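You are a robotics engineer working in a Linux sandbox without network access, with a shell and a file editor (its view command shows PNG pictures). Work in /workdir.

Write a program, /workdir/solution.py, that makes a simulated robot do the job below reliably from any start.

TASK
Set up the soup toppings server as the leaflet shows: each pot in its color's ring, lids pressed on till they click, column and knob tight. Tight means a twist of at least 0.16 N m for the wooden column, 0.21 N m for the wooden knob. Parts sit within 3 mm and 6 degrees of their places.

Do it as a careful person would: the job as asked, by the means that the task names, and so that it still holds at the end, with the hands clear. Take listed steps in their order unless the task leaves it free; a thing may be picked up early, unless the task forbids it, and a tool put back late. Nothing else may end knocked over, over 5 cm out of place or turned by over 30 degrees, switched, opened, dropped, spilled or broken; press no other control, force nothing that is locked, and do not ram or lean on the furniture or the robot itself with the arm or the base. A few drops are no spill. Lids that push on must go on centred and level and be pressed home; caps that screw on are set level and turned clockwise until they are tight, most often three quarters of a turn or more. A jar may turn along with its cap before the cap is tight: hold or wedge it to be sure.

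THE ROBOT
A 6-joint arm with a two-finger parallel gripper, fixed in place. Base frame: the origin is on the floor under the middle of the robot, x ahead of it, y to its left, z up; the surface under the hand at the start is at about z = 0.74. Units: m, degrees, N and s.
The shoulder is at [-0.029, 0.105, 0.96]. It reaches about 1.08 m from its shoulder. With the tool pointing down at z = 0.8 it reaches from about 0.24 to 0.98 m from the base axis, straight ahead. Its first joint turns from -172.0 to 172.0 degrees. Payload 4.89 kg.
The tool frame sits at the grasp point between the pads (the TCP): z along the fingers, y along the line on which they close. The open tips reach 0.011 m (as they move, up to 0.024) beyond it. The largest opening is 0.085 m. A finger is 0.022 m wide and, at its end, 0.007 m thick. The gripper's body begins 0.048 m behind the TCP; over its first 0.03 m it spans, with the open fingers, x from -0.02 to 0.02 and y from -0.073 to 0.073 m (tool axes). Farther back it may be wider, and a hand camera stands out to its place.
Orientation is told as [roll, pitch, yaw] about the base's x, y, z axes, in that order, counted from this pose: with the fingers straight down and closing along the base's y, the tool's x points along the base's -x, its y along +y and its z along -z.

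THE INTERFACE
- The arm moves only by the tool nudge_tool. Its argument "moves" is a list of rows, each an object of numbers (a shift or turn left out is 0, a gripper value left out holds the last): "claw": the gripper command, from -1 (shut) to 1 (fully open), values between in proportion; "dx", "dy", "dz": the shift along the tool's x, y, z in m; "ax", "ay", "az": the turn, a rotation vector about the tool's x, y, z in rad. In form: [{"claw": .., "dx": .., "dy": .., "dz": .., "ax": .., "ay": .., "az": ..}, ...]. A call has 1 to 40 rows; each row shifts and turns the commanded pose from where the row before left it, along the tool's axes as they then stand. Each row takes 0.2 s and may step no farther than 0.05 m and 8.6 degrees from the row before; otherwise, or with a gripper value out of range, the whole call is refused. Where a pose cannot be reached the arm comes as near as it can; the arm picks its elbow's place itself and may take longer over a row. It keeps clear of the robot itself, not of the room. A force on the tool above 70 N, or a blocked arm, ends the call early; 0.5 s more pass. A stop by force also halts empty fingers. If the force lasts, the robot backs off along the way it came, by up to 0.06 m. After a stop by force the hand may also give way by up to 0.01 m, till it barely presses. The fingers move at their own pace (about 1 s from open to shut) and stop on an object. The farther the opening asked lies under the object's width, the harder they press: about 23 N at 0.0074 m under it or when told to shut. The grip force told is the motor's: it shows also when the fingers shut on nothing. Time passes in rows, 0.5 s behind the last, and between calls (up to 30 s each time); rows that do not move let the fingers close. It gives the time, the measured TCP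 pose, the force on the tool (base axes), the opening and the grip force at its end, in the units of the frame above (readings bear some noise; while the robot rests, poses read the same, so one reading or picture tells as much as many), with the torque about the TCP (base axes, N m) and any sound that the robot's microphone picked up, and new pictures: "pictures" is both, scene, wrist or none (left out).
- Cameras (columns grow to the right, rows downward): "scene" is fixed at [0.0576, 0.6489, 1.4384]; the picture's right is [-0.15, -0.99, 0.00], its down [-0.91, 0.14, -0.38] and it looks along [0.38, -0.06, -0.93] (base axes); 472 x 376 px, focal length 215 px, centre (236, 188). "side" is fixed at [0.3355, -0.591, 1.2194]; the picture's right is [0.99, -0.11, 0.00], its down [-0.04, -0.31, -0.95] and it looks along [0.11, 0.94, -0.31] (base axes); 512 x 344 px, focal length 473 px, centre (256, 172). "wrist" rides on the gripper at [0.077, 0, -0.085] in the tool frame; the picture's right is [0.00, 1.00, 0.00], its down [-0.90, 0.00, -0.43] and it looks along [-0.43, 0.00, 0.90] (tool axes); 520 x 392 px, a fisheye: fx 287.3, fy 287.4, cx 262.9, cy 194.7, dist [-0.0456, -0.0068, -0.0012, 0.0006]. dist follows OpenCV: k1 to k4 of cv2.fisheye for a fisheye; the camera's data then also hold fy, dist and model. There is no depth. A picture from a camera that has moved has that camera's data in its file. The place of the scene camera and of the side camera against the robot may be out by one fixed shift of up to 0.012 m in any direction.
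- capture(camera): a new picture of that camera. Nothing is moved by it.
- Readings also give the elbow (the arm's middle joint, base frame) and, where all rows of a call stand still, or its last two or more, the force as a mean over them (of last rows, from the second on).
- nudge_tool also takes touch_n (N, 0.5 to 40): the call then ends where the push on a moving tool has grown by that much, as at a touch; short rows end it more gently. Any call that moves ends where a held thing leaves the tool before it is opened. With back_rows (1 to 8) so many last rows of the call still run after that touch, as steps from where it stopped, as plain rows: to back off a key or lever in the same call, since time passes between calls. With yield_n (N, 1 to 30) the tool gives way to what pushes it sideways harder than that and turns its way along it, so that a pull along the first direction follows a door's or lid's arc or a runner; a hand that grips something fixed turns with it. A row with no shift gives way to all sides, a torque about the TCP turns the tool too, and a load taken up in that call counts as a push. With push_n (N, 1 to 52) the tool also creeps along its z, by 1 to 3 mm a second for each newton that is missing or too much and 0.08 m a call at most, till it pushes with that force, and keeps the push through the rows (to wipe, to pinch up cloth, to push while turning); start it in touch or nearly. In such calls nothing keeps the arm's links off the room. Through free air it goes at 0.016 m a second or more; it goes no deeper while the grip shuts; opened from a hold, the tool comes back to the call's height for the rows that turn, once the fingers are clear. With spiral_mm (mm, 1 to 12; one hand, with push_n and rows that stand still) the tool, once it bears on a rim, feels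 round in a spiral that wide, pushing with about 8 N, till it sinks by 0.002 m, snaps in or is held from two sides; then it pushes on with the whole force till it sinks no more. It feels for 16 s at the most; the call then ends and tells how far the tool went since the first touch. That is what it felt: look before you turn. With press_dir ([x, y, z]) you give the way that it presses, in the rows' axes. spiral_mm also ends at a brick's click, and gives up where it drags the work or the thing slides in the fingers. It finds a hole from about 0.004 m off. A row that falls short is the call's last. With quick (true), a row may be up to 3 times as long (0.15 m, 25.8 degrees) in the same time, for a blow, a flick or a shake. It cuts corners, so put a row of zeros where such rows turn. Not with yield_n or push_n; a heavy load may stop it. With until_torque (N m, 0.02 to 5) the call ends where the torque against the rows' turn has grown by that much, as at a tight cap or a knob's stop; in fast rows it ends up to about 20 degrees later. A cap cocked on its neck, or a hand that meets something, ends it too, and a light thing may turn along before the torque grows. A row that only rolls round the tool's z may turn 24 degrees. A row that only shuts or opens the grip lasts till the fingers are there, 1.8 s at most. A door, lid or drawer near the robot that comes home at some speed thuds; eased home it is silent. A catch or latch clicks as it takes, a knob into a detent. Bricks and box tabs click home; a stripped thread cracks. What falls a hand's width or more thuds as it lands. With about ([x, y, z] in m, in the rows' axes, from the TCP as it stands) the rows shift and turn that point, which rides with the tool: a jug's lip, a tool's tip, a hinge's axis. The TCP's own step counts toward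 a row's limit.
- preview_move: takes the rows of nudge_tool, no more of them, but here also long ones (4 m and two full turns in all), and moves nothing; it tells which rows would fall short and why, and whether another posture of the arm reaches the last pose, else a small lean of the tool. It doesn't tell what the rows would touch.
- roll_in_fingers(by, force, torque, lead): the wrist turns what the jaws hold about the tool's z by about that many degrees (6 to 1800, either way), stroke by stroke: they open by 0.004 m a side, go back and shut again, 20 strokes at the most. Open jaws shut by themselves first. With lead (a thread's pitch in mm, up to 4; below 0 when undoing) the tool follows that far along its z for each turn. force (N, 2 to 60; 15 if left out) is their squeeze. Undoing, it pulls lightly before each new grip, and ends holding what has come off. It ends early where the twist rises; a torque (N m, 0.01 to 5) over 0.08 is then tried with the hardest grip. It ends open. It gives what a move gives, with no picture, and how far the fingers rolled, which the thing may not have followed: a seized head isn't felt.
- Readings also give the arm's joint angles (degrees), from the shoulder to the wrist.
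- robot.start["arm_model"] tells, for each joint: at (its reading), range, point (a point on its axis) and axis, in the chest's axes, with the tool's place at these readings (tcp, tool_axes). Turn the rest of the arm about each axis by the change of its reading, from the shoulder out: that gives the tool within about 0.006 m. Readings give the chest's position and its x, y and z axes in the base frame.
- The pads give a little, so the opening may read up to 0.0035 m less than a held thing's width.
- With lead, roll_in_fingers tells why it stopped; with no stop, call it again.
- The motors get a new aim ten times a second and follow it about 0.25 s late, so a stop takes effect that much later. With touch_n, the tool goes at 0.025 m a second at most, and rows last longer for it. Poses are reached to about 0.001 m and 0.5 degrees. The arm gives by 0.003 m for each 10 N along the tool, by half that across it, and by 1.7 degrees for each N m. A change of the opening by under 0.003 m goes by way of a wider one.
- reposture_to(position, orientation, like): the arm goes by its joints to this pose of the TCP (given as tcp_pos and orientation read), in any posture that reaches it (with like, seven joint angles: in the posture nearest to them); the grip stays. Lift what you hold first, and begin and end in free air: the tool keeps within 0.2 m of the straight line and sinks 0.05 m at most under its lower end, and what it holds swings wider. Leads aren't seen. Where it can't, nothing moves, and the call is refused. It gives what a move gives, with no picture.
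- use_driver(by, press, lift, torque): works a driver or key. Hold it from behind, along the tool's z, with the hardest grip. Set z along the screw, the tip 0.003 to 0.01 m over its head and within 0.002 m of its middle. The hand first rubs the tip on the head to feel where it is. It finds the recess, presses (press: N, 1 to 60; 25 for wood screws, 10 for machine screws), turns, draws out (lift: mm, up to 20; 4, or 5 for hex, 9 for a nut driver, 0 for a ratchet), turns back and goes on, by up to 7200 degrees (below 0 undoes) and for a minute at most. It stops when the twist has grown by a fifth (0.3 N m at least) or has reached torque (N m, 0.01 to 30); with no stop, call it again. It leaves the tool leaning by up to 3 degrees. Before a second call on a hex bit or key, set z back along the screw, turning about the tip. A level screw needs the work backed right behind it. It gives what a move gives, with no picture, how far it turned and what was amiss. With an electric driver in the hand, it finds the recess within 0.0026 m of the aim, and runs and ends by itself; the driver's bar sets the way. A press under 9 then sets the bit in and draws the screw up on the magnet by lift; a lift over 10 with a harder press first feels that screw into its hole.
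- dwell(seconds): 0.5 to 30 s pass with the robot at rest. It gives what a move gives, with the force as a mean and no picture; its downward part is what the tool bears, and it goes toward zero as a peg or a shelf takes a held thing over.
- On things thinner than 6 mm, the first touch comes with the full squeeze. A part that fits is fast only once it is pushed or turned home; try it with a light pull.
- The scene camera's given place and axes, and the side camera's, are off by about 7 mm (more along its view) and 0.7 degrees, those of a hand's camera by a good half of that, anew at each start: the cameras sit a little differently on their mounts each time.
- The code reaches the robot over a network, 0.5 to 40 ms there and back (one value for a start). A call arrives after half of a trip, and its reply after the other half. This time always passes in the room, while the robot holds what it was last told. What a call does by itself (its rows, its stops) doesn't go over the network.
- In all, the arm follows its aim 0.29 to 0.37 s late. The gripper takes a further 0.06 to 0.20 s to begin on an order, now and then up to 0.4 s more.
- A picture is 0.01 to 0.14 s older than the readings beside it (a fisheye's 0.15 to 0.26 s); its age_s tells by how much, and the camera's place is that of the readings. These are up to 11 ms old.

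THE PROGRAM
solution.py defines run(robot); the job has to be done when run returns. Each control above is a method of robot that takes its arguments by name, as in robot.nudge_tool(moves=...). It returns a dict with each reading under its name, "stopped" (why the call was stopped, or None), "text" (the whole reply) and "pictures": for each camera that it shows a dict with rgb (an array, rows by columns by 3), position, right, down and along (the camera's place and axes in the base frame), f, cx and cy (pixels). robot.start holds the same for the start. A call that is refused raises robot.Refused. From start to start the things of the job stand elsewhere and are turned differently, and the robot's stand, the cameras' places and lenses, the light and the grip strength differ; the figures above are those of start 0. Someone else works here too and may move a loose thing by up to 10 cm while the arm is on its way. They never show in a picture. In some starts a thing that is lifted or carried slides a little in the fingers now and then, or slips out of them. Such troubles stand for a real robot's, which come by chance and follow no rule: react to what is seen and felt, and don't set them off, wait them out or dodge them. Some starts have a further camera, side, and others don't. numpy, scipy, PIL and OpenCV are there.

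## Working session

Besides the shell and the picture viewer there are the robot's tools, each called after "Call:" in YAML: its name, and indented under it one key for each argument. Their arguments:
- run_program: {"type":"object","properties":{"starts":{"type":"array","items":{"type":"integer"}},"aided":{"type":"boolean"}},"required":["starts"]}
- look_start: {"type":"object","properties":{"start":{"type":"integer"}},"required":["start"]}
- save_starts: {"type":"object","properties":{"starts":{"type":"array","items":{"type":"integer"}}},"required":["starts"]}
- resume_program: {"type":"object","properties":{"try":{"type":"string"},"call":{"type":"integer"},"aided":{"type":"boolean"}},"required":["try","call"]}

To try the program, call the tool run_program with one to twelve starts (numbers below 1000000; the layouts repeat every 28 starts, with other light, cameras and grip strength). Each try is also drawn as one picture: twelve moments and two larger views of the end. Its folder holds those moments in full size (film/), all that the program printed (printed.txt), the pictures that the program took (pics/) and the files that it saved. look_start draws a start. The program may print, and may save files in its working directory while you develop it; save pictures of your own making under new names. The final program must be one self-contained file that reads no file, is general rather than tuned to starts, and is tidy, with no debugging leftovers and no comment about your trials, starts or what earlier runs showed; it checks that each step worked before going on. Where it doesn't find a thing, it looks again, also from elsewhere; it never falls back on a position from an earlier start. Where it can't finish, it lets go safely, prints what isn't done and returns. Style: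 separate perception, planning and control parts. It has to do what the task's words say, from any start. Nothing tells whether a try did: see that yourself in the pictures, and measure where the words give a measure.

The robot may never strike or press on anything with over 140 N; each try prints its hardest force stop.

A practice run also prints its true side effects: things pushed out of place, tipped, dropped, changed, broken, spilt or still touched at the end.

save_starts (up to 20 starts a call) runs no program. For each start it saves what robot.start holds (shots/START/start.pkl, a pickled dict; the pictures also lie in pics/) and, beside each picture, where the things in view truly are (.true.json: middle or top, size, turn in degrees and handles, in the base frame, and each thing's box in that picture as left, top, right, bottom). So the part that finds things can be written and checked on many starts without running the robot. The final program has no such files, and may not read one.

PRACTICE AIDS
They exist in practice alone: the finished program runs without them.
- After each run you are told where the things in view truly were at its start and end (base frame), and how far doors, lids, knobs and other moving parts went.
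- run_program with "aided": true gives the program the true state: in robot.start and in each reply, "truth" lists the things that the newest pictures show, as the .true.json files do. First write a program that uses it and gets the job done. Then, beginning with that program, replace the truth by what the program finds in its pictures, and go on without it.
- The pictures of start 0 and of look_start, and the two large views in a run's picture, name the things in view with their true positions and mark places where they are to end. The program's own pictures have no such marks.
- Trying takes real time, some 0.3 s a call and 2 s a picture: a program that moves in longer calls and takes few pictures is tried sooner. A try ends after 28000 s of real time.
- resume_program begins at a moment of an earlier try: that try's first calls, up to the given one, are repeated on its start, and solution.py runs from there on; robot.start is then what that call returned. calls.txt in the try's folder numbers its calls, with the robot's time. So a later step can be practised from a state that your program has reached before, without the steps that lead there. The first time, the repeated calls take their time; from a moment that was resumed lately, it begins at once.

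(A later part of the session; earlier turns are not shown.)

```bash
cd /workdir; cat src/m_task.py
```

```text
# ======================================================================================
# Task: handling the parts
# ======================================================================================

# Where a part is tried, one place after the other, if it does not go in at once.
SEARCH_PATTERN = [np.zeros(3)] + [r * heading(a) for r, first in ((0.001, 0), (0.002, 30))
                                  for a in first + np.array([0, 180, 60, 240, 120, 300])]


class Fitter(Lookout):
    """Takes a part, sets it in its place, and makes sure that it sits there."""

    ATTEMPTS = 6

    def install(self, part, seat_in_server):
        """Brings the part to its seat, which is given in the server's frame."""
        for _ in range(self.ATTEMPTS):
            try:
                turned = self.pick_up(part, self.scene.server @ seat_in_server)
                if not self.set_in(seat_in_server @ turned):
                    print(f"The {part.name} does not go in; taking it anew.")
                    self.put_aside()
                elif (part.kind == "lid" and self.arm.snapped) or self.check_seated(part):
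                    return
                else:
                    print(f"The {part.name} does not sit right; taking it again.")
            except Dropped:
                print(f"The {part.name} slipped out of the fingers; looking for it.")
                self.find_dropped(part, self.scene.server @ seat_in_server)
        raise Trouble(f"the {part.name} does not stay in its place")

    def find_dropped(self, part, seat):
        """Finds the part that has left the fingers; it may have come down on its seat, or back into its holder."""
        last, holders = place_of(self.arm.pose @ self.hold), self.scene.holders
        self.note_hold()
        self.arm.set_opening(HANDLING[part.kind].release)
        self.withdraw()
        if flat_distance(last, place_of(seat)) < 0.01:
            part.pose = raised(seat, HANDLING[part.kind].thread)
            if self.check_seated(part) or part.match > LOOKS[part.kind].match:
                part.placed = False
                return
        if part.kind == "spoon" and holders and flat_distance(last, place_of(holders[-1])) < 0.03:
            part.pose, part.in_holder = holders.pop(), True
        else:
            part.pose = shift(*last[:2], self.scene.table)
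            self.search(part, last)

    def pick_up(self, part, seat):
        """Takes the part so that it can go to its seat; returns how it will be turned there.

        Where no grip does that, the part is first set down elsewhere, upright, and taken anew.
        """
        for _ in range(5):
            grip = self.take(part, seat, on_server=True)
            if grip:
                return grip.turn
            clearing = self.planner.choose_clearing(part)
            grip = self.take(part, clearing, on_server=False)
            if not grip:
                break
            self.set_down(clearing, grip.turn)
        raise Trouble(f"the {part.name} cannot be gripped where it is")

    def take(self, part, seat, on_server):
        """Grips and lifts the part; returns the grip, or None if none suits the seat."""
        shunned = []
        for _ in range(self.ATTEMPTS):
            grip = self.planner.choose_grip(part, seat, self.arm.pose, shunned, on_server)
            if grip and not self.inspect(part, grip):
                print(f"The {part.name} is not where it was; looking for it.")
                self.search(part, part.middle)
                continue
            grip = self.planner.choose_grip(part, seat, self.arm.pose, shunned, on_server)
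            if not grip:
                return None
            if self.grasp(part, part.pose @ grip.tool, grip.opening):
                self.note_taken(part, grip)
                if not (on_server and self.is_on_thread(seat)):
                    self.arm.move(raised(self.arm.pose, LIFT), step=0.012)
                return grip
            shunned.append(self.arm.pose[:3, 1])
            if len(shunned) == 3:
                self.search(part, part.middle)
                shunned = []
        raise Trouble(f"the fingers get no hold on the {part.name}")

    def inspect(self, part, grip):
        """Measures the part from close by; returns whether it is still there."""
        if part.kind == "spoon" and not (part.in_holder or part.lying):
            return self.check_spoon(part)
        if part.kind == "spoon" or angle_between((part.pose @ grip.tool)[:3, 2], -UP) > 55:
            views = self.look_at(part.middle, [(-45, -5, 0, 0.2), (30, -5, 0, 0.2)])
        else:
            approach = part.pose @ grip.tool @ shift(z=-STANDOFF)
            poses = self.planner.beside(approach, grip.opening, self.arm.pose), approach
            wide = max(grip.opening, 0.06)
            views = [self.look_from(pose, wide if self.planner.is_free(pose, wide) else grip.opening)
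                     for pose in poses if pose is not None]
        seen = examine(part, views, self.scene)
        if seen is None:
            return False
        part.pose, part.views = seen.pose, seen.views
        if part.kind == "spoon":
            pose, match = read_bowl(part, views, play=0.0009)
            print("INBOWL", round(match, 2))
            part.pose = frame(place_of(part.pose), pose[:3, :3])
            if part.in_holder and match < BOWL_MATCH and not self.check_spoon(part):
                self.scene.holders.append(part.pose)
                part.in_holder = False
                return False
        if part.kind == "pot" and not part.lying:
            part.pose, _ = read_label(part, part.views, self.scene.solids(part))
        return True

    def grasp(self, part, tool, opening):
        """Goes down to the tool pose and shuts the fingers; returns whether they hold the part."""
        arm, approach = self.arm, tool @ shift(z=-STANDOFF)
        self.travel(approach, opening)
        if not arm.move(tool @ shift(z=-0.005), step=0.005, touch_n=3):
            arm.settle(tool, within=0.0009, touch_n=4)
        if np.linalg.norm(place_of(arm.pose) - place_of(tool)) < 0.0022:
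            if -0.004 < arm.set_opening(0) - HANDLING[part.kind].width < 0.003:
                return True
            arm.set_opening(opening)
        arm.move(approach, step=0.015)
        return False

    def note_taken(self, part, grip):
        """Notes how the part sits in the fingers, which have centred it, and the place that it leaves free."""
        scene = self.scene
        off = apply(inverse(self.arm.pose), place_of(part.pose @ grip.tool))
        self.note_hold(part, moved(inverse(grip.tool), off * (1, 0, 1)))
        if part.in_holder:
            scene.holders.append(part.pose)
        elif part.shape.radius > 0.02 and lean_of(part.pose) < 1 and part.lowest < scene.table + BOARD + 0.002:
            scene.clearings.append(shift(*part.pose[:2, 3], part.lowest))
        part.in_holder = part.placed = False
        part.views = []

    def is_on_thread(self, seat):
        """Whether the held part is one that screws on, and stands on its stud."""
        handling = HANDLING[self.held.kind]
        near = flat_distance(place_of(self.arm.pose @ self.hold), place_of(seat)) < 0.005
        return handling.tight > 0 and near and self.gap_over(seat) < handling.entry

    def hover(self, seat, height):
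        """Brings the held part over the seat and measures how it sits in the fingers; returns the view."""
        view = self.look_from(raised(seat, height) @ inverse(self.hold))
        if self.held.kind != "spoon":
            self.hold = measure_hold(self.held, self.hold, view)
        return view

    def gap_over(self, seat):
        return (self.arm.pose @ self.hold)[2, 3] - seat[2, 3]

    def sink(self, seat, force=3.0):
        """Lowers the held part till it meets something; returns how far over the seat it then is."""
        self.arm.slide(-(max(self.gap_over(seat), 0) + 0.002 + 0.0004 * force) * UP, touch_n=force)
        return self.gap_over(seat)

    def aim_at(self, seat, height):
        self.arm.settle(raised(seat, height) @ inverse(self.hold), point=place_of(self.hold), touch_n=5)

    def set_down(self, clearing, turned):
        """Sets the held part down on a free place, turned as given; a spoon goes into a holder."""
        part, place = self.held, clearing @ turned
        self.hover(place, HANDLING[part.kind].entry + HOVER)
        if part.kind == "spoon":
            if not self.insert(place):
                raise Trouble("the spoon does not go into a holder")
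            self.scene.holders = [pose for pose in self.scene.holders if pose is not clearing]
            part.in_holder = True
        else:
            self.aim_at(place, 0.005)
            self.sink(place)
        self.let_go(place)
        if part.lying:
            part.pose = clearing
            self.search(part, place_of(clearing))

    def put_aside(self):
        """Sets the held part down on a free place."""
        clearing = self.planner.choose_clearing(self.held)
        turned = self.planner.choose_turn(self.held, self.hold, clearing)
        if turned is None:
            raise Trouble(f"there is no place to set the {self.held.name} down")
        self.set_down(clearing, turned)

    def let_go(self, pose):
        """Opens the fingers and draws the hand back; the part is left at the given pose."""
        part = self.held
        part.pose = pose
        self.note_hold()
        self.arm.set_opening(HANDLING[part.kind].release)
        self.withdraw()

    def withdraw(self):
        clear = self.arm.pose @ shift(z=-STANDOFF)
        if self.arm.move(clear, step=0.018):
            self.arm.move(clear, step=0.018)

    def set_in(self, seat_in_server):
        """Sets the held part into its seat, fastens it as it needs, and lets go; returns whether it went in."""
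        part, handling = self.held, HANDLING[self.held.kind]
        if not (self.is_on_thread(self.scene.server @ seat_in_server) or self.bring_in(seat_in_server)):
            return False
        seat = part.pose = self.scene.server @ seat_in_server
        if handling.tight:
            self.screw_down(seat)
        if part.kind == "lid" and not self.arm.snapped:
            self.sink(seat, force=12.0)
        self.let_go(seat)
        if part.kind == "lid":
            self.press_home(part)
        part.placed = True
        return True

    def bring_in(self, seat_in_server):
        """Takes the held part to its seat, wherever the server now stands, and into it; returns whether it is in."""
        handling, misses = HANDLING[self.held.kind], 0
        for _ in range(5):
            seat = self.scene.server @ seat_in_server
            if not self.check_server(self.hover(seat, handling.entry + HOVER)):
                continue
            if self.insert(seat):
                return True
            self.arm.move(raised(self.arm.pose, HOVER), step=0.012)
            misses += 1
            if misses == 2:
                break
        return False

    def insert(self, seat):
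        """Lowers the held part into its seat, feeling for the way in; returns whether it got there."""
        arm, handling = self.arm, HANDLING[self.held.kind]
        arm.sounds = ""
        for offset in SEARCH_PATTERN:
            self.aim_at(moved(seat, offset), handling.entry + 0.003)
            unloaded = arm.force()
            gap = self.sink(seat)
            if gap > handling.entry - 0.0025 and handling.tight:
                arm.run_rows([{}, {}, {}], push_n=8, spiral_mm=3)
                gap = self.gap_over(seat)
                if gap > handling.entry - 0.0025 and self.thread_holds(unloaded):
                    return True
            if gap < handling.entry - 0.0025:
                break
        else:
            return False
        for _ in range(6):
            if gap < handling.thread + 0.0013 or arm.snapped:
                break
            aside = (arm.force() - unloaded) * (1, 1, 0)
            arm.slide(0.0003 * aside * min(1.0, 3.0 / np.linalg.norm(aside)) + 0.0005 * UP)
            gap = self.sink(seat)
        # A part that has slid in the fingers meets the bottom early; once well in, it drops home by itself.
        return self.held.kind != "spoon" or gap < handling.entry - 0.006

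    def thread_holds(self, unloaded):
        """Whether the thread has taken the part that is pressed onto it; that is tried with a light pull."""
        self.arm.slide(0.005 * UP, step=0.001)
        if (self.arm.force() - unloaded)[2] > -4:
            return False
        self.arm.slide(-0.003 * UP, step=0.001)
        return True

    def press_home(self, lid):
        """Unless the lid has clicked, presses it with both fingertips on its rim till it does."""
        arm, opening = self.arm, 0.04
        tips = shift(z=lid.shape.height) @ POINTING_DOWN @ shift(z=-fingertip_reach(opening))
        tools = [tool for tool in lid.pose @ TURNS @ tips if arm.kinematics.reaches(raised(tool, 0.03))]
        nearest = sorted(tools, key=lambda tool: abs(arm.kinematics.roll(tool) - arm.kinematics.roll(arm.pose)))
        for tool, force in zip(nearest[::12], (25, 32, 38)):
            if arm.snapped:
                return
            self.travel(raised(tool, 0.03), opening)
            arm.settle(raised(tool, 0.013), within=0.001)
            arm.slide(-(0.016 + 0.0004 * force) * UP, touch_n=force)
            self.withdraw()
        if not arm.snapped:
            print("A lid was pressed hard but no click was heard.")

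    def check_seated(self, part):
        """Whether pictures show the part on its seat; if not, its pose is the measured one."""
        if part.kind == "spoon":
            part.placed = self.check_spoon(part)
            return part.placed
        seat, others = part.pose, self.scene.solids(part)
        part.views = [self.arm.view()]
        for stops in ([(40, -10, 0, 0.24)], [(-40, -10, 0, 0.24)], []):
            pose, match = measure_seated(part, seat, part.views, others)
            off = place_of(pose) - place_of(seat)
            print("SEATED", part.name, np.round(off * 1000, 1), round(match, 2))
            if match > LOOKS[part.kind].match and np.hypot(*off[:2]) < 0.0028 and off[2] < 0.0018:
                return True
            part.views += self.look_at(part.middle, stops)
        seen = measure(part, part.views, others)
        part.pose, part.match, part.placed = seen.pose, seen.match, False
        return False

    def check_spoon(self, spoon):
        """Whether pictures show the spoon's bowl over its socket; if so, the spoon's pose is turned as they show it."""
        edgeways = wrap(yaw_of(spoon.pose) - self.bearing_of(spoon.middle), 180)
        for stops in ([(edgeways, 17), (edgeways, -8)], [(-45, -5), (30, -5)], [(-15, -15), (70, 5)]):
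            views = self.look_at(apply(spoon.pose, BOWL_CENTRE), [(yaw, pitch, 0, 0.17) for yaw, pitch in stops])
            pose, spoon.match = read_bowl(spoon, views, play=0.0027)
            print("BOWL", round(wrap(yaw_of(pose) - yaw_of(self.scene.server))), round(spoon.match, 2), np.round((place_of(pose) - place_of(spoon.pose)) * 1000, 1))
            if spoon.match > BOWL_MATCH:
                spoon.pose = frame(place_of(spoon.pose), pose[:3, :3])
                return True
        spoon.match = 0.0
        return False

    def regrip(self, part, angle):
        """Takes the standing part anew, upright, so that the hand can roll by as much of the angle as may be."""
        arm = self.arm
        tool = self.planner.choose_stroke(part, angle)
        arm.set_opening(HANDLING[part.kind].width + 0.014)
        arm.roll(arm.kinematics.roll(tool) - arm.kinematics.roll(arm.pose))
        arm.settle(tool, within=0.0005)
        unloaded = arm.twist(2)
        if abs(arm.set_opening(0) - HANDLING[part.kind].width) > 0.004:
            raise Trouble(f"the fingers get no hold on the {part.name}")
        self.hold = inverse(arm.pose) @ part.pose
        return unloaded

    def screw_down(self, seat):
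        """Turns the held part down its thread, stroke by stroke, and then tight."""
        arm, part, handling = self.arm, self.held, HANDLING[self.held.kind]
        turned, stops = 0.0, 0
        for stroke in range(14):
            part.pose = raised(seat, max(handling.thread - turned / 360 * THREAD_PITCH, 0))
            if stroke or angle_between(arm.pose[:3, 2], -UP) > 2:
                self.regrip(part, 360)
                arm.slide(-THREAD_PITCH * UP)
            before = arm.kinematics.roll(arm.pose)
            stops = stops + 1 if arm.roll(self.planner.roll_room(part, arm.pose, 360), until_torque=0.1) else 0
            turned += arm.kinematics.roll(arm.pose) - before
            if stops > (0 if turned > 0.5 * 360 * handling.thread / THREAD_PITCH else 2):
                part.pose = seat
                if self.tighten(part):
                    return
        raise Trouble(f"the {part.name} does not get tight")

    def tighten(self, part):
        """Twists in small steps till the wrist feels well over the twist that makes the part tight."""
        arm, tight = self.arm, HANDLING[part.kind].tight
        unloaded, twists, most = self.regrip(part, 180), [0.0, 0.0], 0.0
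        arm.roll(90, pace=3, until_torque=tight)
        while most < 1.6 * tight and len(twists) < 32:
            arm.roll(2.5)
            twists.append(arm.twist(1) - unloaded)
            most = max(most, np.mean(twists[-3:]))
        print("TIGHT", part.name, round(most, 3), round(unloaded, 3), np.round(twists[2:], 2))
        return most > tight + 0.05

    def label_error(self, pot, ring):
        """Measures where the pot stands in its ring; returns by how much its label is turned from the leaflet's way."""
        seat, others = self.scene.server @ ring, self.scene.solids(pot)
        ahead = yaw_of(seat) + 90 - self.bearing_of(pot.middle)
        for asides in ((-55, 55), (180,), (0,)):
            yaws = sorted((wrap(ahead + aside) for aside in asides), key=abs)
            pot.views += self.look_at(pot.middle, [(yaw, -15, 0, 0.2) for yaw in yaws])
            pose, _ = measure_seated(pot, seat, pot.views, others, rise=0.0)
            offset = place_of(pose) - place_of(seat)
            pot.pose = moved(seat, offset * min(0.7, RING_PLAY / (np.linalg.norm(offset) + 1e-9)))
            pose, margin = read_label(pot, pot.views, others)
            if margin > 3:
                break
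        print("LABEL", pot.name, round(wrap(yaw_of(pose) - yaw_of(seat)), 1), round(margin, 1), len(pot.views), np.round(offset * 1000, 1))
        pot.views = []
        return wrap(yaw_of(pose) - yaw_of(seat)) if margin > 1 else 0.0

    def face_label_ahead(self, pot, ring):
        """Turns a pot in its ring till its label faces the way that the leaflet shows."""
        handling = HANDLING[pot.kind]
        for _ in range(4):
            error = self.label_error(pot, ring)
            if abs(error) < 3.5:
                return
            tool = self.planner.choose_stroke(pot, error)
            if self.grasp(pot, tool, handling.width + np.mean(handling.spare)):
                self.arm.roll(self.planner.roll_room(pot, tool, error), pace=10)
                self.arm.set_opening(handling.release)
                self.withdraw()
            if not self.check_seated(pot):
                self.install(pot, ring)


# ======================================================================================
# Task: the leaflet's steps
# ======================================================================================

class Assembly(Fitter):
    """The steps of the leaflet, in its order."""

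    def easiest(self, kind, seat_of):
        """Of the loose parts of this kind, the one that can be gripped best."""
        def cost(part):
            grip = self.planner.choose_grip(part, self.scene.server @ seat_of(part), self.arm.pose)
            return grip.cost if grip else np.inf

        self.need_all(kind)
        return min(self.scene.loose(kind), key=cost)

    def set_pots(self):
        def ring_of(pot):
            return RING_PLACES[list(HUES).index(pot.colour)]

        for _ in range(COUNTS["pot"]):
            pot = self.easiest("pot", ring_of)
            self.install(pot, ring_of(pot))
            self.face_label_ahead(pot, ring_of(pot))

    def press_on_lids(self):
        for pot in self.scene.all_of("pot"):
            seat = inverse(self.scene.server) @ raised(pot.pose, LID_SEAT)
            self.install(self.easiest("lid", lambda _: seat), seat)

    def stack(self, kind):
        self.need_all(kind)
        self.install(self.scene.all_of(kind)[0], shift(z=STACK_SEATS[kind]))

    def set_spoons(self):
        for socket in SOCKET_PLACES:
            spoon = self.easiest("spoon", lambda _: socket)
            for _ in range(3):
                self.install(spoon, socket)
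                if abs(wrap(yaw_of(spoon.pose) - yaw_of(self.scene.server))) < 5:
                    break

    def steps(self):
        return [("finding the parts", self.survey),
                ("the pots in their rings", self.set_pots),
                ("the lids on the pots", self.press_on_lids),
                ("the column", lambda: self.stack("column")),
                ("the dish", lambda: self.stack("dish")),
                ("the knob", lambda: self.stack("knob")),
                ("the spoons in their sockets", self.set_spoons)]

    def stand_clear(self):
        """Sets down whatever is in the hand, and takes the hand up and away from the server."""
        try:
            if self.held and not self.is_on_thread(self.held.pose):
                self.put_aside()
        except Trouble:
            self.arm.carrying = False
            self.sink(shift(z=self.scene.table))
        if self.held:
            self.let_go(self.arm.pose @ self.hold)
        self.travel(self.high_pose(0.42, self.bearing_of(place_of(self.scene.server))))


def run(robot):
    job = Assembly(Arm(robot))
    steps = job.steps()
    for done, (name, step) in enumerate(steps):
        try:
            step()
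        except (Trouble, robot.Refused) as trouble:
            print(f"Stopped: {trouble}. Not done: {', '.join(name for name, _ in steps[done:])}.")
            break
        print(f"Done: {name}.")
    try:
        job.stand_clear()
    except (Trouble, robot.Refused) as trouble:
        print(f"The hand could not be taken clear: {trouble}.")
```

```bash
cd /workdir; cat dbg_head.py; cat var.sh dbg.sh build.sh tr.sh ed.py; cat dev.py; ls runs | tail -30; ls *.py
```

```text
# ---- development wrapper
import pickle, time, traceback
class LogRobot:
    def __init__(s,r): s.r=r; s.start=r.start; s.Refused=r.Refused; s.n=0; s.f=open('trace.txt','w'); s.pics=0; s.t0=time.time()
    def __getattr__(s,name):
        def f(**kw):
            import sys
            d=getattr(s.r,name)(**kw); s.n+=1
            fr=sys._getframe(1); st=[]
            while fr and fr.f_code.co_name not in ('run','_run'):
                st.append(fr.f_code.co_name); fr=fr.f_back
            st=[x for x in st if x not in('call','run_rows','<lambda>','<listcomp>')][:4][::-1]
            o={k:v for k,v in kw.items() if k not in('moves','pictures')}
            if d.get('pictures'):
                s.pics+=1
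            print(f"#{s.n} t{d['t']} W{time.time()-s.t0:.0f} {'>'.join(st)} r{len(kw.get('moves',[]))} {o if o else ''} {d['tcp_pos']} {d['orientation']} F{d.get('mean force',d['force'])} T{d['ft_torque']} w{d['gripper_width']}",'PIC' if d.get('pictures') else '',(d['stopped'] or '').split(';')[0].replace('the force on the tool changed by as much as was asked','touch'),d.get('heard') or '',file=s.f,flush=True)
            return d
        return f
import builtins
def print(*a,**k):
    if 'file' in k: return builtins.print(*a,**k)
    builtins.print('   >>',*a,file=ROBOT.f,flush=True)
    if not (isinstance(a[0],str) and a[0].isupper()) and not str(a[0]).startswith('Done'): builtins.print(f'#{ROBOT.n}',*a)
def dump(name,*things):
    import zlib
    def pack(x):
        if isinstance(x,View): return ('view',cv2.imencode('.png',x.rgb)[1],{k:v for k,v in x.__dict__.items() if k not in('rgb','image','free')})
        if isinstance(x,Part): return ('part',{k:pack(v) for k,v in x.__dict__.items()})
        if isinstance(x,Scene): return ('scene',x.server,x.leaflet,[pack(dataclasses.replace(p,views=[])) for p in x.parts],x.holders,x.clearings)
        if isinstance(x,list): return [pack(y) for y in x]
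        return x
    pickle.dump([pack(t) for t in things],open(f'd{ROBOT.n:04d}_{name}.pkl','wb'))
_examine=examine
def examine(part,views,scene):
    dump('examine',part,views,scene); s=_examine(part,views,scene)
    print('EXAMINE',part.name,np.round(place_of(part.pose),4),'NONE' if s is None else f'{np.round((place_of(s.pose)-place_of(part.pose))*1000,1)} t{tilt_of(s.pose):.0f} m{s.match:.2f}')
    return s
_measure_hold=measure_hold
def measure_hold(part,hold,view):
    dump('hold',part,hold,view); h=_measure_hold(part,hold,view)
    print('HOLD',part.name,np.round((place_of(h)-place_of(hold))*1000,1),f'{angle_between(h[:3,2],hold[:3,2]):.1f}')
    return h
_detect=detect
def detect(kind,views,plan,scene,count,without=None,fallen=False):
    if kind=='pot' or without is not None or len(scene.parts)>=17 and kind!='knob' or any(p.placed for p in scene.parts): dump('detect_'+kind,views,scene,without)
    f=_detect(kind,views,plan,scene,count,without,fallen)
    print('DETECT',kind,count,[f'{np.round(place_of(p.pose),3)} t{tilt_of(p.pose):.0f} m{p.match:.2f}' for p in f])
    return f
_measure_seated=measure_seated
def measure_seated(part,seat,views,others,**k):
    dump('seated',part,seat,views); return _measure_seated(part,seat,views,others,**k)
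_choose=Planner.choose_grip
def _choose_grip(self,part,seat,present,shunned=(),on_server=True):
    import sys
    g=_choose(self,part,seat,present,shunned,on_server)
    if sys._getframe(1).f_code.co_name=='take': print('GRIP',part.name,g and f'cost {g.cost:.1f} pitch {angle_between(g.tool[:3,2],-UP):.0f} open {g.opening:.3f} turn {yaw_of(g.turn):.0f}')
    return g
Planner.choose_grip=_choose_grip
_run=run
def run(robot):
    global ROBOT
    ROBOT=LogRobot(robot)
    try: _run(ROBOT)
    except Exception: builtins.print(traceback.format_exc()[-1200:])
    builtins.print(f'calls {ROBOT.n} pics {ROBOT.pics} cpu {time.process_time():.0f} wall {time.time()-ROBOT.t0:.0f} mem {__import__('resource').getrusage(0).ru_maxrss//1024}')
DUMP=dump
#!/bin/bash
# usage: var.sh "{0:'A',...}"
cd /workdir; ./dbg.sh
python3 - "$1" >> solution.py <<'P'
import sys,pickle
V=eval(sys.argv[1]); print('VARIANT=',V); print('STARTS=',list(V))
print('HOMES=np.array(',[[round(float(x),4) for x in pickle.load(open(f'shots/{s}/start.pkl','rb'))['tcp_pos']] for s in V],')')
P
cat variant.py >> solution.py; python3 -m py_compile solution.py
#!/bin/bash
cd /workdir; ./build.sh; cat dbg_head.py >> solution.py; python3 -m py_compile solution.py
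#!/bin/bash
cd /workdir; cat src/[a-z]_*.py > solution.py; cp solution.py sol.py
#!/bin/bash
# tr.sh run_start from to : compact trace
awk -v a=$2 -v b=$3 '/^#/{n=substr($1,2)+0} n>=a&&n<=b' runs/$1/trace.txt | sed -E "s/ t[0-9.]+ W[0-9]+ / /; s/[a-z_]+>([a-z_]+>[a-z_]+>[a-z_]+) /\1 /; s/, /,/g; s/\{'([a-z_]+)': ([0-9.]+)\}/\1=\2/; s/stopped in row/row/; s/ +/ /g; s/>move//; s/ r[0-9]+ / /" | cut -c1-${4:-190}
def sub(f,a,b):
    f='src/'+[x for x in __import__('os').listdir('src') if x.startswith(f)][0]
    s=open(f).read(); assert s.count(a)==1,(f,a,s.count(a)); open(f,'w').write(s.replace(a,b))
def between(f,a,b,new):
    f='src/'+[x for x in __import__('os').listdir('src') if x.startswith(f)][0]
    s=open(f).read(); assert s.count(a)==1,(f,a,s.count(a)); i=s.index(a); j=s.index(b,i+1) if b else len(s); open(f,'w').write(s[:i]+new+s[j:])
from sol import *
import pickle, json, glob
from mont import mont
R0=np.diag([-1.,1,-1])
def toolpose(r): return frame(r['tcp_pos'],Rotation.from_euler('xyz',r['orientation'],degrees=True).as_matrix()@R0)
def mkview(r,mount=None): return View(r['pictures']['wrist'],toolpose(r),r['gripper_width'],mount)
def overlay(view,items,scale=3,size=None,others=(),centre=None):
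    im=cv2.resize(view.rgb[:,:,::-1],None,fx=scale,fy=scale,interpolation=cv2.INTER_CUBIC)
    allp=[]
    for body,pose in items:
        p,_=visible_edges(body,pose,view,others,0.002)
        uv=(view.project(p)+0.5)*scale-0.5; allp.append(uv)
        for u in uv: cv2.circle(im,(int(u[0]*16),int(u[1]*16)),10,(255,255,0),-1,cv2.LINE_AA,4)
    if size:
        allp=np.concatenate(allp)
        c=(allp.min(0)+allp.max(0))/2 if len(allp) else (view.project(place_of(items[0][1]))*scale)
        if centre is not None: c=view.project(np.array(centre,float))*scale
        M=np.float32([[1,0,int(size/2-c[0])],[0,1,int(size/2-c[1])]])
        im=cv2.warpAffine(im,M,(size,size))
    return im
def fit_dims(make,x0,views,sig,blurs=(2,1.5,1,0.7,0.7),**kw):
    """make(x)->(body,pose). dims through numeric derivative of unfiltered edge points"""
    x=np.array(x0,float);sig=np.array(sig,float)
    for blur in blurs:
        N=np.diag(1/sig**2);data=[]
        body,pose=make(x)
        for v in views:
            p,t=visible_edges(body,pose,v,(),0.0015)
            if len(p)<4: continue
            pr=EdgeProbe(v,p,t,np.ceil(2.5*blur+1),kw.get('contrast',10))
            def allpts(b,po):
                return np.concatenate([apply(po@l,s.edges(apply(inverse(po@l),v.eye),0.0015)[0]) for s,l in b if s.rims or s.sides])
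            from scipy.spatial import cKDTree
            J=[]
            for i in range(len(x)):
                y=x.copy();y[i]+=1e-3;q=allpts(*make(y));_,j=cKDTree(q).query(p)
                J.append(np.clip(np.sum((q[j]-p)*pr.gain,1)/1e-3,-10,10))
            data.append((pr,np.array(J).T))
        ch=np.zeros(len(x))
        for _ in range(15):
            A=N.copy();b=-(x-x0)/sig**2
            for pr,J in data:
                t,w=pr.pull(J@ch,blur);A+=(J.T*w)@J/2;b+=(J.T*w)@t/2
            ch=np.linalg.solve(A,b)
        x=x+ch
    return x,np.sqrt(np.diag(np.linalg.inv(A)))
def truth(s):
    th={}
    for c in ['scene','side','wrist']:
        for t in json.load(open(f'shots/{s%28}/pics/000_{c}.true.json'))['things']: th[(t['name'],tuple(t['centre']))]=t
    return list(th.values())
SURV=[1,2,3,4,5,6,7,8,9,10,11,12,15,16,19,21]
def survey(s,mount=None):
    log=pickle.load(open(glob.glob(f'runs/01[12]_start{s}/log.pkl')[0],'rb'))
    return [mkview(d,mount) for n,k,d in log if d.get('pictures')]
def tpose(t):
    return shift(*t['centre'])@turn('z',t['yaw'])
def tserver(s):
    t=[t for t in truth(s) if 'server' in t['name']][0]
    return shift(*t['centre'][:2],.762)@turn('z',t['yaw'])
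def mstr(m): return f"{np.round(m[:3,3]*1000,1)} {np.round(np.degrees(Rotation.from_matrix(m[:3,:3]).as_rotvec()),2)}"
np.set_printoptions(suppress=True,linewidth=200,precision=4)
def unpack(x):
    if isinstance(x,list): return [unpack(y) for y in x]
    if isinstance(x,tuple) and x and isinstance(x[0],str):
        if x[0]=='view':
            v=View.__new__(View);v.__dict__.update(x[2]);v.rgb=cv2.imdecode(x[1],1);v.image=cv2.GaussianBlur(v.rgb.astype(np.float32),(0,0),0.6);return v
        if x[0]=='part': return Part(**{k:unpack(v) for k,v in x[1].items()})
        if x[0]=='scene': return Scene(x[1],x[2],unpack(x[3]),x[4],x[5])
    return x
def load(pattern):
    return unpack(pickle.load(open(sorted(glob.glob(pattern))[0],'rb')))
015_start4
015_start5
015_start6
015_start7
015_start8
015_start9
016_start10
016_start13
016_start14
016_start17
016_start2
016_start21
017_start13
017_start14
017_start17
017_start18
017_start2
017_start20
017_start21
017_start22
017_start23
017_start24
017_start25
017_start26
018_start1
018_start10
018_start12
018_start14
018_start4
018_start7
dbg_head.py
det.py
dev.py
devlib.py
e1.py
e2.py
e3.py
e4.py
e5.py
e6.py
e7.py
ed.py
exp_head.py
geo.py
hand.py
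mont.py
sol.py
solution.py
t_b2.py
t_b3.py
t_b4.py
t_b5.py
t_b6.py
t_bowl.py
t_dark.py
t_dark2.py
t_dark3.py
t_det.py
t_f1.py
t_f2.py
t_hold.py
t_lid.py
t_plan.py
t_rim.py
t_sp.py
t_surv.py
t_v1.py
t_v2.py
t_v3.py
variant.py
```

```bash
cd /workdir; ls runs/018_start7; cat runs/018_start7/printed.txt | cut -c1-200 | head -80; ls | head -80
```

```text
calls.txt
d0035_detect_pot.pkl
d0039_examine.pkl
d0049_hold.pkl
d0061_seated.pkl
d0065_seated.pkl
d0067_seated.pkl
d0069_seated.pkl
d0077_seated.pkl
d0081_seated.pkl
d0090_seated.pkl
d0094_seated.pkl
d0098_examine.pkl
d0106_examine.pkl
d0114_detect_lid.pkl
d0118_examine.pkl
d0127_hold.pkl
d0142_examine.pkl
d0159_detect_column.pkl
d0163_examine.pkl
d0171_hold.pkl
d0232_seated.pkl
d0237_examine.pkl
d0254_detect_dish.pkl
d0274_detect_dish.pkl
d0278_examine.pkl
d0286_hold.pkl
d0313_seated.pkl
d0315_seated.pkl
d0317_seated.pkl
d0321_examine.pkl
d0329_detect_dish.pkl
d0349_detect_dish.pkl
d0369_detect_dish.pkl
d0389_detect_dish.pkl
film
film.png
pics
printed.txt
solution.py
trace.txt
#106 The lid is not where it was; looking for it.
#149 Dropped column [0.57  0.419 0.912]
#149 The column slipped out of the fingers; looking for it.
#244 Dropped dish [0.476 0.505 0.845]
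#244 The dish slipped out of the fingers; looking for it.
#317 The dish does not sit right; taking it again.
#321 The dish is not where it was; looking for it.
#389 Stopped: the dish is not to be seen. Not done: the dish, the knob.
calls 390 pics 110 cpu 147 wall 1142 mem 475
__pycache__
build.sh
calib.pkl
calls.sh
dbg.sh
dbg_head.py
det.py
dev.py
devlib.py
e1.py
e2.py
e3.py
e4.py
e5.py
e6.py
e7.py
ed.py
exp.sh
exp_head.py
geo.py
hand.py
mont.py
pics
runs
shots
sol.py
solution.py
src
src_bak17
start0
t_b2.py
t_b3.py
t_b4.py
t_b5.py
t_b6.py
t_bowl.py
t_dark.py
t_dark2.py
t_dark3.py
t_det.py
t_f1.py
t_f2.py
t_hold.py
t_lid.py
t_plan.py
t_rim.py
t_sp.py
t_surv.py
t_v1.py
t_v2.py
t_v3.py
tr.sh
v
var.sh
variant.py
```

```bash
cd /workdir; cat variant.py; grep -n ">>" runs/018_start7/trace.txt | cut -c1-220; cat t_hold.py; cat t_v1.py
```

```text
import os, resource
def flip(self,part):
    g=self.planner.choose_grip(part,self.scene.server,self.arm.pose,(),False); self.inspect(part,g)
    part.pose=part.pose@part.shape.overturned
    clearing=self.planner.choose_clearing(part)
    grip=self.planner.choose_grip(part,clearing,self.arm.pose,(),False)
    print('FLIP',part.name,grip and grip.cost)
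    if not grip: part.pose=part.pose@part.shape.overturned; return
    assert self.grasp(part,part.pose@grip.tool,grip.opening)
    self.note_taken(part,grip); self.arm.move(raised(self.arm.pose,LIFT),step=0.012)
    self.set_down(clearing,grip.turn)
    print('Flipped',part.name,np.round(part.middle,3),round(tilt_of(part.pose)))
DROPS=[]
_bring=Fitter.bring_in
def _bring_in(self,seat):
    if self.held.kind in DROPS:
        DROPS.remove(self.held.kind); a=self.arm
        d=unit((place_of(self.scene.server)-place_of(a.pose))*(1,1,0))
        a.move(raised(a.pose,0.03)); a.carrying=False
        a.move(moved(a.pose,0.02*d),moved(a.pose,0.15*d),step=0.035,rest=0,opening=HANDLING[self.held.kind].width+0.02)
        print('Dropped',self.held.name,np.round(place_of(a.pose),3))
        raise Dropped('test')
    return _bring(self,seat)
Fitter.bring_in=_bring_in
def _steps(self):
    here=np.round(self.arm.robot.start['tcp_pos'],3)
    v=VARIANT.get(STARTS[np.argmin(np.linalg.norm(HOMES-here,axis=1))],'C')
    def ring_of(pot): return RING_PLACES[list(HUES).index(pot.colour)]
    def few_pots(n=2,fp=False,fl=False):
        for _ in range(n):
            pot=self.easiest('pot',ring_of)
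            if fp: flip(self,pot)
            self.install(pot,ring_of(pot)); self.face_label_ahead(pot,ring_of(pot))
            seat=inverse(self.scene.server)@raised(pot.pose,LID_SEAT)
            lid=self.easiest('lid',lambda _:seat)
            if fl: flip(self,lid)
            self.install(lid,seat)
    all=_all_steps(self)
    if v=='b': DROPS.extend(['column','dish','knob'])
    if v=='c': DROPS.extend(['spoon','spoon'])
    if v=='a': DROPS.extend(['pot','lid'])
    return dict(A=[all[0],('few',few_pots)],B=[all[0]]+all[3:6],C=[all[0],all[6]],
      L=[all[0],('few',lambda:few_pots(2,fl=True))],P=[all[0],('few',lambda:few_pots(2,fp=True))],
      a=[all[0],('few',few_pots)],b=[all[0],('few',lambda:few_pots(1))]+all[3:6],c=[all[0],all[6]])[v]
_all_steps=Assembly.steps
Assembly.steps=_steps
36:   >> DETECT pot 6 ['[0.199 0.423 0.74 ] t0 m0.63', '[0.176 0.709 0.748] t0 m0.62', '[0.054 0.701 0.746] t0 m0.62', '[0.343 0.891 0.74 ] t0 m0.59', '[-0.078  0.681  0.74 ] t0 m0.54', '[0.1   0.825 0.744] t0 m0.43']
37:   >> DETECT lid 6 ['[0.555 0.078 0.74 ] t0 m0.84', '[0.36  0.249 0.74 ] t0 m0.82', '[0.686 0.092 0.74 ] t0 m0.80', '[0.314 0.336 0.74 ] t0 m0.80', '[0.897 0.368 0.741] t0 m0.77', '[0.559 0.345 0.748] t0 m0.74']
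38:   >> DETECT dish 1 ['[0.654 0.456 0.747] t0 m0.90']
39:   >> DETECT column 1 ['[0.7   0.346 0.747] t0 m0.69']
40:   >> DETECT spoon 3 ['[0.339 0.743 0.748] t0 m0.55', '[0.28  0.803 0.748] t0 m0.49', '[0.219 0.863 0.748] t0 m0.49']
41:   >> DETECT knob 1 ['[0.764 0.349 0.748] t0 m0.70']
42:   >> Done: finding the parts.
43:   >> GRIP green pot cost 0.0 pitch 0 open 0.064 turn -0
48:   >> EXAMINE green pot [0.0542 0.7009 0.7463] [ 0.2 -0.1  1.5] t0 m0.73
49:   >> GRIP green pot cost 0.6 pitch 0 open 0.064 turn -0
60:   >> HOLDS 0.6 0.6 [ 0.   0.2 -0.1] [ 0.   0.2 -0.2] 0.2
61:   >> HOLD green pot [0. 0. 0.] 0.0
62:   >> SERVER [0.  0.3 0. ] -0.17 0.63
75:   >> SEATED green pot [ 0.2 -0.4 -0.2] 0.62
84:   >> LABEL green pot 50.9 10.6 5 [ 0.4 -0.5  0. ]
93:   >> SEATED green pot [ 0.2 -0.2  0.4] 0.65
98:   >> LABEL green pot -3.8 12.8 3 [ 0.6 -0.7  0. ]
108:   >> SEATED green pot [ 0.3  0.5 -0.1] 0.63
113:   >> LABEL green pot 0.7 18.2 3 [0.6 0.1 0. ]
114:   >> GRIP lid cost 2.6 pitch 0 open 0.073 turn 60
119:   >> EXAMINE lid [0.5589 0.3448 0.748 ] [ 0.1  0.  -0.2] t0 m0.71
120:   >> GRIP lid cost 2.6 pitch 0 open 0.073 turn 60
125:   >> GRIP lid cost 2.7 pitch 0 open 0.073 turn 60
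130:   >> EXAMINE lid [0.559  0.3449 0.7478] NONE
131:   >> The lid is not where it was; looking for it.
140:   >> DETECT lid 1 ['[0.603 0.373 0.748] t0 m0.74']
141:   >> GRIP lid cost 2.6 pitch 0 open 0.073 turn 60
146:   >> EXAMINE lid [0.6026 0.3734 0.7484] [ 0.1  0.1 -0.6] t0 m0.63
147:   >> GRIP lid cost 2.6 pitch 0 open 0.073 turn 60
157:   >> HOLDS 0.54 0.54 [-0.2 -0.  -0.1] [-0.2 -0.  -0.1] 0.2
158:   >> HOLD lid [-0.1  0.   0. ] 0.0
159:   >> SERVER [-0.3  0.4 -0. ] 0.08 0.67
171:   >> Done: few.
172:   >> GRIP column cost 0.5 pitch 0 open 0.038 turn 140
177:   >> EXAMINE column [0.7003 0.3463 0.7474] [-0.1 -0.   0.4] t0 m0.77
178:   >> GRIP column cost 0.3 pitch 0 open 0.038 turn 70
186:   >> Dropped column [0.57  0.419 0.912]
187:   >> The column slipped out of the fingers; looking for it.
198:   >> DETECT column 1 ['[0.701 0.346 0.747] t0 m0.70']
199:   >> GRIP column cost 0.5 pitch 0 open 0.038 turn 70
204:   >> EXAMINE column [0.7008 0.3462 0.7468] [-0.5 -0.   1. ] t0 m0.71
205:   >> GRIP column cost 0.0 pitch 0 open 0.038 turn 70
214:   >> HOLDS 0.48 0.49 [ 0.4 -0.  -0.1] [-0.2 -0.3  3.6] 2.0
215:   >> HOLD column [0.2 0.  0. ] 0.0
216:   >> SERVER [-0.1  0.3  0. ] -0.0 0.72
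275:   >> TIGHT column 0.26 0.03 [0.23 0.19 0.21 0.17 0.14 0.07 0.18 0.21 0.27 0.3 ]
279:   >> SEATED column [-0.1 -0.4  0.2] 0.7
280:   >> Done: the column.
281:   >> GRIP dish cost 7.2 pitch 38 open 0.016 turn 60
287:   >> EXAMINE dish [0.6542 0.456  0.7475] [-0.7  0.6  0.3] t0 m0.86
288:   >> GRIP dish cost 7.2 pitch 38 open 0.016 turn 60
296:   >> Dropped dish [0.476 0.505 0.845]
297:   >> The dish slipped out of the fingers; looking for it.
308:   >> DETECT dish 1 []
329:   >> DETECT dish 1 ['[0.647 0.498 0.746] t11 m0.89']
330:   >> GRIP dish cost 5.6 pitch 38 open 0.016 turn 60
335:   >> EXAMINE dish [0.6469 0.4977 0.7462] [ 0.1 -0.1 -0. ] t11 m0.92
336:   >> GRIP dish cost 5.5 pitch 38 open 0.016 turn 60
345:   >> HOLDS 0.05 0.24 [ 0.  0. -0.] [-0.2 -0.1 17.3] 0.5
346:   >> HOLD dish [-0.2 -0.1 17.3] 0.5
347:   >> SERVER [ 0.2 -0.   0. ] -0.02 0.61
375:   >> SEATED dish [-1.6 -0.9 -3.7] 0.18
378:   >> SEATED dish [-1.1  0.4 -4.7] 0.14
381:   >> SEATED dish [-1.7  0.8 -5.4] 0.11
382:   >> The dish does not sit right; taking it again.
383:   >> GRIP dish cost 7.2 pitch 38 open 0.016 turn 60
388:   >> EXAMINE dish [0.4178 0.4942 0.8686] NONE
389:   >> The dish is not where it was; looking for it.
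398:   >> DETECT dish 1 []
419:   >> DETECT dish 1 []
440:   >> DETECT dish 1 []
461:   >> DETECT dish 1 []
462:   >> Stopped: the dish is not to be seen. Not done: the dish, the knob.
from dev import *
import sol,builtins,time
R={}
def pr(*a): global last; last=a
sol.print=pr
t0=time.time();n=0
for f in sorted(glob.glob('runs/01[57]_start*/d*_hold.pkl')):
    part,hold,v=load(f)
    if part.kind=='spoon': continue
    h=measure_hold(part,hold,v); n+=1
    R.setdefault(part.kind,[]).append([last[1],last[2]-last[1],*last[3]])
    if last[2]-last[1]>0.05 or last[1]<0.3: print(f[5:23],part.kind,*last[1:])
for k,r in R.items(): print(k,len(r),np.median(r,0).round(2),np.std(r,0).round(2))
print((time.time()-t0)/n)
from dev import *
def crop(v,pt,s=2,size=440,items=()):
    return overlay(v,items,s,size,centre=pt) if items else cv2.warpAffine(cv2.resize(v.rgb[:,:,::-1],None,fx=s,fy=s,interpolation=cv2.INTER_CUBIC),np.float32([[1,0,size/2-v.project(np.array(pt))[0]*s],[0,1,size/2-v.project(np.array(pt))[1]*s]]),(size,size))
if __name__=='__main__':
    ims=[]
    part,views,scene=load('runs/018_start7/d0278_examine.pkl')
    for v in views: ims.append(crop(v,part.middle,1.6,items=[(part.body,part.pose)]))
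    part,hold,view=load('runs/018_start7/d0286_hold.pkl')
    ims.append(overlay(view,[(part.body,view.tool@hold)],1,440,centre=place_of(view.tool@hold)))
    for r,t in (('018_start10',(0.413,0.648,0.753)),('018_start12',(0.254,0.689,0.753))):
        vs,sc,wo=load(f'runs/{r}/d005*_detect_spoon.pkl')
        for v in vs[:3 if r.endswith('0') else 2]: ims.append(crop(v,t,3))
    mont(ims,'v/v1.png',4)
```

```bash
cd /workdir; ./tr.sh 018_start7 36 96 200
```

```text
#36 look_from>travel [0.0663,0.6306,0.9044] [0.1,0.0,-170.2] F[-0.4,-0.4,-0.4] T[0.02,-0.02,-0.02] w0.0644 
#37 inspect>look_from>view [0.0667,0.6306,0.9044] [0.1,-0.1,-170.2] F[-0.1,0.24,-0.07] T[0.01,0.0,0.01] w0.0644 PIC 
#38 look_from>travel [0.0544,0.7014,0.8641] [0.1,-0.1,-169.7] F[0.1,-0.2,1.0] T[0.0,-0.01,0.01] w0.0644 
#39 inspect>look_from>view [0.0545,0.7014,0.8643] [0.1,0.0,-169.7] F[-0.23,0.21,0.06] T[-0.01,0.02,0.0] w0.0644 PIC 
 >> EXAMINE green pot [0.0542 0.7009 0.7463] [ 0.2 -0.1 1.5] t0 m0.73
 >> GRIP green pot cost 0.6 pitch 0 open 0.064 turn -0
#40 grasp>travel [0.0538,0.7001,0.8658] [0.0,-0.1,100.6] F[0.4,0.2,0.2] T[0.03,0.0,-0.03] w0.0644 
#41 take>grasp touch_n=3 [0.055,0.7023,0.8007] [0.0,0.0,100.7] F[-0.2,0.2,-0.1] T[0.0,0.01,0.0] w0.0644 
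#42 grasp>settle touch_n=4 [0.0547,0.6999,0.7964] [0.0,-0.1,100.7] F[0.2,0.2,0.3] T[0.0,0.01,0.0] w0.0644 
#43 grasp>settle>slide touch_n=4 [0.0546,0.6999,0.7954] [0.0,-0.1,100.7] F[1.0,-0.1,-0.4] T[0.02,0.01,-0.02] w0.0644 
#44 grasp>settle>slide touch_n=4 [0.0548,0.7011,0.7953] [0.0,0.0,100.7] F[0.1,-0.5,0.4] T[0.01,0.0,0.01] w0.0644 
#45 take>grasp>set_opening [0.0548,0.701,0.7965] [0.0,-0.1,100.7] F[0.11,-0.29,1.65] T[-0.01,-0.03,0.02] w0.0499 
#46 pick_up>take [0.0535,0.7012,0.8309] [0.0,0.0,100.7] F[-0.3,-0.4,-0.1] T[0.01,0.0,0.0] w0.0499 
#47 look_from>travel [0.4825,0.5261,0.8661] [0.1,0.1,146.2] F[-0.9,0.0,-0.1] T[0.01,-0.03,-0.03] w0.0499 
#48 look_from>travel [0.4827,0.5255,0.8453] [0.0,0.1,146.7] F[-0.3,0.0,-1.3] T[0.03,-0.03,0.03] w0.0499 
#49 hover>look_from>view [0.4826,0.5255,0.8454] [0.1,0.1,146.7] F[-0.14,0.04,-0.79] T[-0.02,0.0,0.03] w0.0499 PIC 
 >> HOLDS 0.6 0.6 [ 0. 0.2 -0.1] [ 0. 0.2 -0.2] 0.2
 >> HOLD green pot [0. 0. 0.] 0.0
 >> SERVER [0. 0.3 0. ] -0.17 0.63
#50 aim_at>settle touch_n=5 [0.4822,0.5262,0.8227] [-0.3,-0.1,146.7] F[-0.2,0.2,-0.3] T[-0.03,-0.02,0.01] w0.0499 
#51 aim_at>settle>slide touch_n=5 [0.4823,0.5252,0.8236] [-0.4,-0.1,146.7] F[-1.0,0.1,-0.1] T[0.0,0.01,0.01] w0.0499 
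#52 aim_at>settle>slide touch_n=5 [0.4833,0.5252,0.8234] [-0.3,-0.1,146.7] F[0.0,-0.2,-0.7] T[0.0,0.0,-0.04] w0.0499 
#53 aim_at>settle>slide touch_n=5 [0.4833,0.5252,0.8235] [-0.3,-0.1,146.7] F[-1.1,-0.8,-0.7] T[-0.02,-0.03,0.02] w0.0499 
#54 aim_at>settle>slide touch_n=5 [0.4821,0.5263,0.8231] [-0.3,-0.1,146.7] F[-0.2,0.4,0.2] T[0.02,-0.02,0.01] w0.0499 
#55 aim_at>settle>slide touch_n=5 [0.4819,0.5253,0.8239] [-0.4,-0.1,146.7] F[-0.2,0.4,0.2] T[0.04,-0.02,-0.01] w0.0499 
#56 aim_at>settle>slide touch_n=5 [0.4833,0.526,0.8236] [-0.3,-0.1,146.7] F[-0.3,0.0,-0.3] T[-0.01,0.02,0.02] w0.0499 
#57 bring_in>insert>force seconds=0.8 [0.4833,0.526,0.8237] [-0.3,-0.1,146.7] F[-0.05,0.02,-0.94] T[-0.02,-0.01,-0.03] w0.0499 
#58 insert>sink>slide touch_n=3.0 [0.483,0.5256,0.8107] [-0.3,-0.1,146.7] F[0.6,0.1,0.0] T[0.02,0.02,0.01] w0.0499 row 9: touch 
#59 set_in>let_go>set_opening [0.483,0.5256,0.8108] [-0.3,-0.1,146.7] F[-0.03,0.03,-0.21] T[0.02,0.0,-0.03] w0.0578 
#60 let_go>withdraw [0.4828,0.526,0.8801] [-0.3,-0.1,146.7] F[0.1,0.3,0.2] T[0.02,0.03,0.01] w0.0578 
#61 install>check_seated>view [0.4828,0.5261,0.88] [-0.3,-0.1,146.7] F[0.17,-0.08,-0.24] T[0.01,0.01,0.0] w0.0578 PIC 
 >> SEATED green pot [ 0.2 -0.4 -0.2] 0.62
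#62 look_from>travel [0.4846,0.5145,0.892] [0.0,-14.8,101.8] F[-0.1,-0.2,-0.7] T[0.05,0.04,-0.01] w0.0851 
#63 look_at>look_from>view [0.4844,0.5145,0.892] [0.0,-14.8,101.8] F[0.16,-0.21,0.19] T[-0.02,0.02,0.02] w0.0851 PIC 
#64 look_from>travel [0.4721,0.5276,0.8912] [-0.1,-14.7,-8.5] F[0.4,-0.5,-0.2] T[0.01,-0.02,-0.01] w0.0851 
#65 look_at>look_from>view [0.4722,0.5276,0.8913] [0.0,-14.7,-8.4] F[0.13,0.01,0.23] T[0.0,0.04,-0.01] w0.0851 PIC 
#66 look_from>travel [0.4888,0.5364,0.8929] [0.0,-14.8,-118.5] F[-1.1,0.1,0.1] T[0.02,-0.03,-0.01] w0.0851 
#67 look_at>look_from>view [0.4889,0.5363,0.893] [0.0,-14.8,-118.4] F[0.04,-0.13,0.1] T[0.0,0.0,0.02] w0.0851 PIC 
#68 look_from>travel [0.475,0.5166,0.8918] [-0.1,-14.9,46.7] F[0.0,-0.3,-0.1] T[-0.02,0.0,-0.01] w0.0851 
#69 look_at>look_from>view [0.475,0.5174,0.8922] [-0.1,-14.9,46.7] F[0.07,0.2,-0.09] T[0.03,0.03,0.01] w0.0851 PIC 
 >> LABEL green pot 50.9 10.6 5 [ 0.4 -0.5 0. ]
#70 grasp>travel [0.4822,0.5258,0.8798] [-0.1,0.1,-43.5] F[0.4,-0.8,-1.0] T[-0.01,0.0,-0.02] w0.0606 
#71 face_label_ahead>grasp touch_n=3 [0.4836,0.5248,0.8148] [-0.1,0.1,-43.4] F[-0.5,0.2,-0.4] T[-0.01,0.02,0.02] w0.0606 
#72 grasp>settle touch_n=4 [0.4826,0.5258,0.8107] [0.2,-0.3,-43.4] F[-0.1,-0.1,0.0] T[-0.02,0.02,0.0] w0.0606 
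#73 face_label_ahead>grasp>set_opening [0.4828,0.5259,0.81] [0.3,-0.3,-43.1] F[-0.01,-0.11,0.13] T[0.03,0.01,0.01] w0.0496 
#74 few_pots>face_label_ahead>roll [0.483,0.5258,0.8108] [0.3,0.1,-94.2] F[0.2,0.0,0.7] T[-0.01,0.0,-0.03] w0.0496 
#75 few_pots>face_label_ahead>set_opening [0.483,0.5258,0.8107] [0.3,0.1,-94.1] F[-0.15,0.16,-0.14] T[-0.01,-0.04,0.01] w0.0577 
#76 face_label_ahead>withdraw [0.4816,0.5244,0.8805] [0.3,0.1,-94.1] F[-0.4,1.3,-0.5] T[0.01,-0.03,0.0] w0.0577 
#77 face_label_ahead>check_seated>view [0.4817,0.5244,0.8804] [0.3,0.1,-94.1] F[0.29,0.21,0.05] T[0.0,0.02,0.0] w0.0577 PIC 
 >> SEATED green pot [ 0.2 -0.2 0.4] 0.65
#78 look_from>travel [0.4865,0.5158,0.8912] [-0.2,-14.8,101.6] F[-0.4,0.9,0.3] T[0.04,0.0,0.01] w0.0852 
#79 look_at>look_from>view [0.4864,0.5158,0.8912] [-0.2,-14.8,101.6] F[0.41,0.12,-0.15] T[-0.02,0.02,-0.01] w0.0852 PIC 
#80 look_from>travel [0.4721,0.5267,0.893] [0.0,-14.8,-8.2] F[-0.6,-0.3,-0.4] T[0.02,0.01,0.0] w0.0852 
#81 look_at>look_from>view [0.4722,0.5267,0.8931] [0.0,-14.8,-8.2] F[-0.07,0.1,0.06] T[-0.01,0.04,0.02] w0.0852 PIC 
 >> LABEL green pot -3.8 12.8 3 [ 0.6 -0.7 0. ]
#82 grasp>travel [0.483,0.5265,0.8791] [0.0,-0.1,-43.4] F[-0.9,-0.2,-0.2] T[0.01,0.05,0.01] w0.0603 
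#83 face_label_ahead>grasp touch_n=3 [0.482,0.5253,0.8156] [0.1,-0.1,-43.4] F[0.2,-0.7,-0.7] T[0.01,0.0,0.0] w0.0603 
#84 grasp>settle touch_n=4 [0.4821,0.5253,0.8094] [-0.2,0.3,-43.4] F[-0.5,0.1,0.9] T[-0.05,0.0,-0.05] w0.0603 
#85 grasp>settle>slide touch_n=4 [0.4831,0.5262,0.8103] [-0.2,0.3,-43.4] F[-0.1,0.4,-0.4] T[0.02,-0.03,0.01] w0.0603 
#86 face_label_ahead>grasp>set_opening [0.4831,0.5263,0.8105] [-0.2,0.3,-43.4] F[0.05,0.08,0.1] T[0.0,0.01,-0.01] w0.0502 
#87 few_pots>face_label_ahead>roll [0.483,0.5263,0.8105] [-0.2,0.3,-39.7] F[0.0,-0.1,0.1] T[-0.03,0.0,0.0] w0.0502 
#88 few_pots>face_label_ahead>set_opening [0.483,0.5263,0.8105] [-0.2,0.3,-39.2] F[-0.39,0.21,0.05] T[0.01,-0.02,0.0] w0.0577 
#89 face_label_ahead>withdraw [0.4828,0.5271,0.8806] [-0.2,0.3,-39.2] F[-0.2,0.6,-0.3] T[0.01,-0.01,0.0] w0.0577 
#90 face_label_ahead>check_seated>view [0.4828,0.5271,0.8804] [-0.2,0.3,-39.2] F[0.15,-0.11,-0.09] T[0.03,0.02,-0.01] w0.0577 PIC 
 >> SEATED green pot [ 0.3 0.5 -0.1] 0.63
#91 look_from>travel [0.4871,0.5128,0.892] [-0.1,-15.2,101.5] F[-0.2,-0.1,0.4] T[-0.03,0.0,0.01] w0.0852 
#92 look_at>look_from>view [0.4869,0.5128,0.8919] [-0.1,-15.2,101.5] F[-0.28,-0.05,0.37] T[-0.02,0.01,0.01] w0.0852 PIC 
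#93 look_from>travel [0.4713,0.5273,0.8909] [-0.1,-15.0,-8.3] F[-0.8,0.5,-0.6] T[-0.01,0.04,0.02] w0.0852 
#94 look_at>look_from>view [0.4714,0.5273,0.891] [-0.1,-14.9,-8.2] F[-0.1,-0.15,-0.02] T[-0.01,-0.03,0.0] w0.0852 PIC 
 >> LABEL green pot 0.7 18.2 3 [0.6 0.1 0. ]
 >> GRIP lid cost 2.6 pitch 0 open 0.073 turn 60
#95 look_from>travel [0.596,0.4049,0.8794] [0.1,-0.2,-30.1] F[-0.1,0.5,-0.2] T[-0.03,-0.04,0.02] w0.0731 
#96 inspect>look_from>view [0.5959,0.4051,0.8795] [0.1,-0.3,-30.0] F[-0.18,-0.02,0.1] T[-0.02,-0.01,-0.01] w0.0731 PIC 
```

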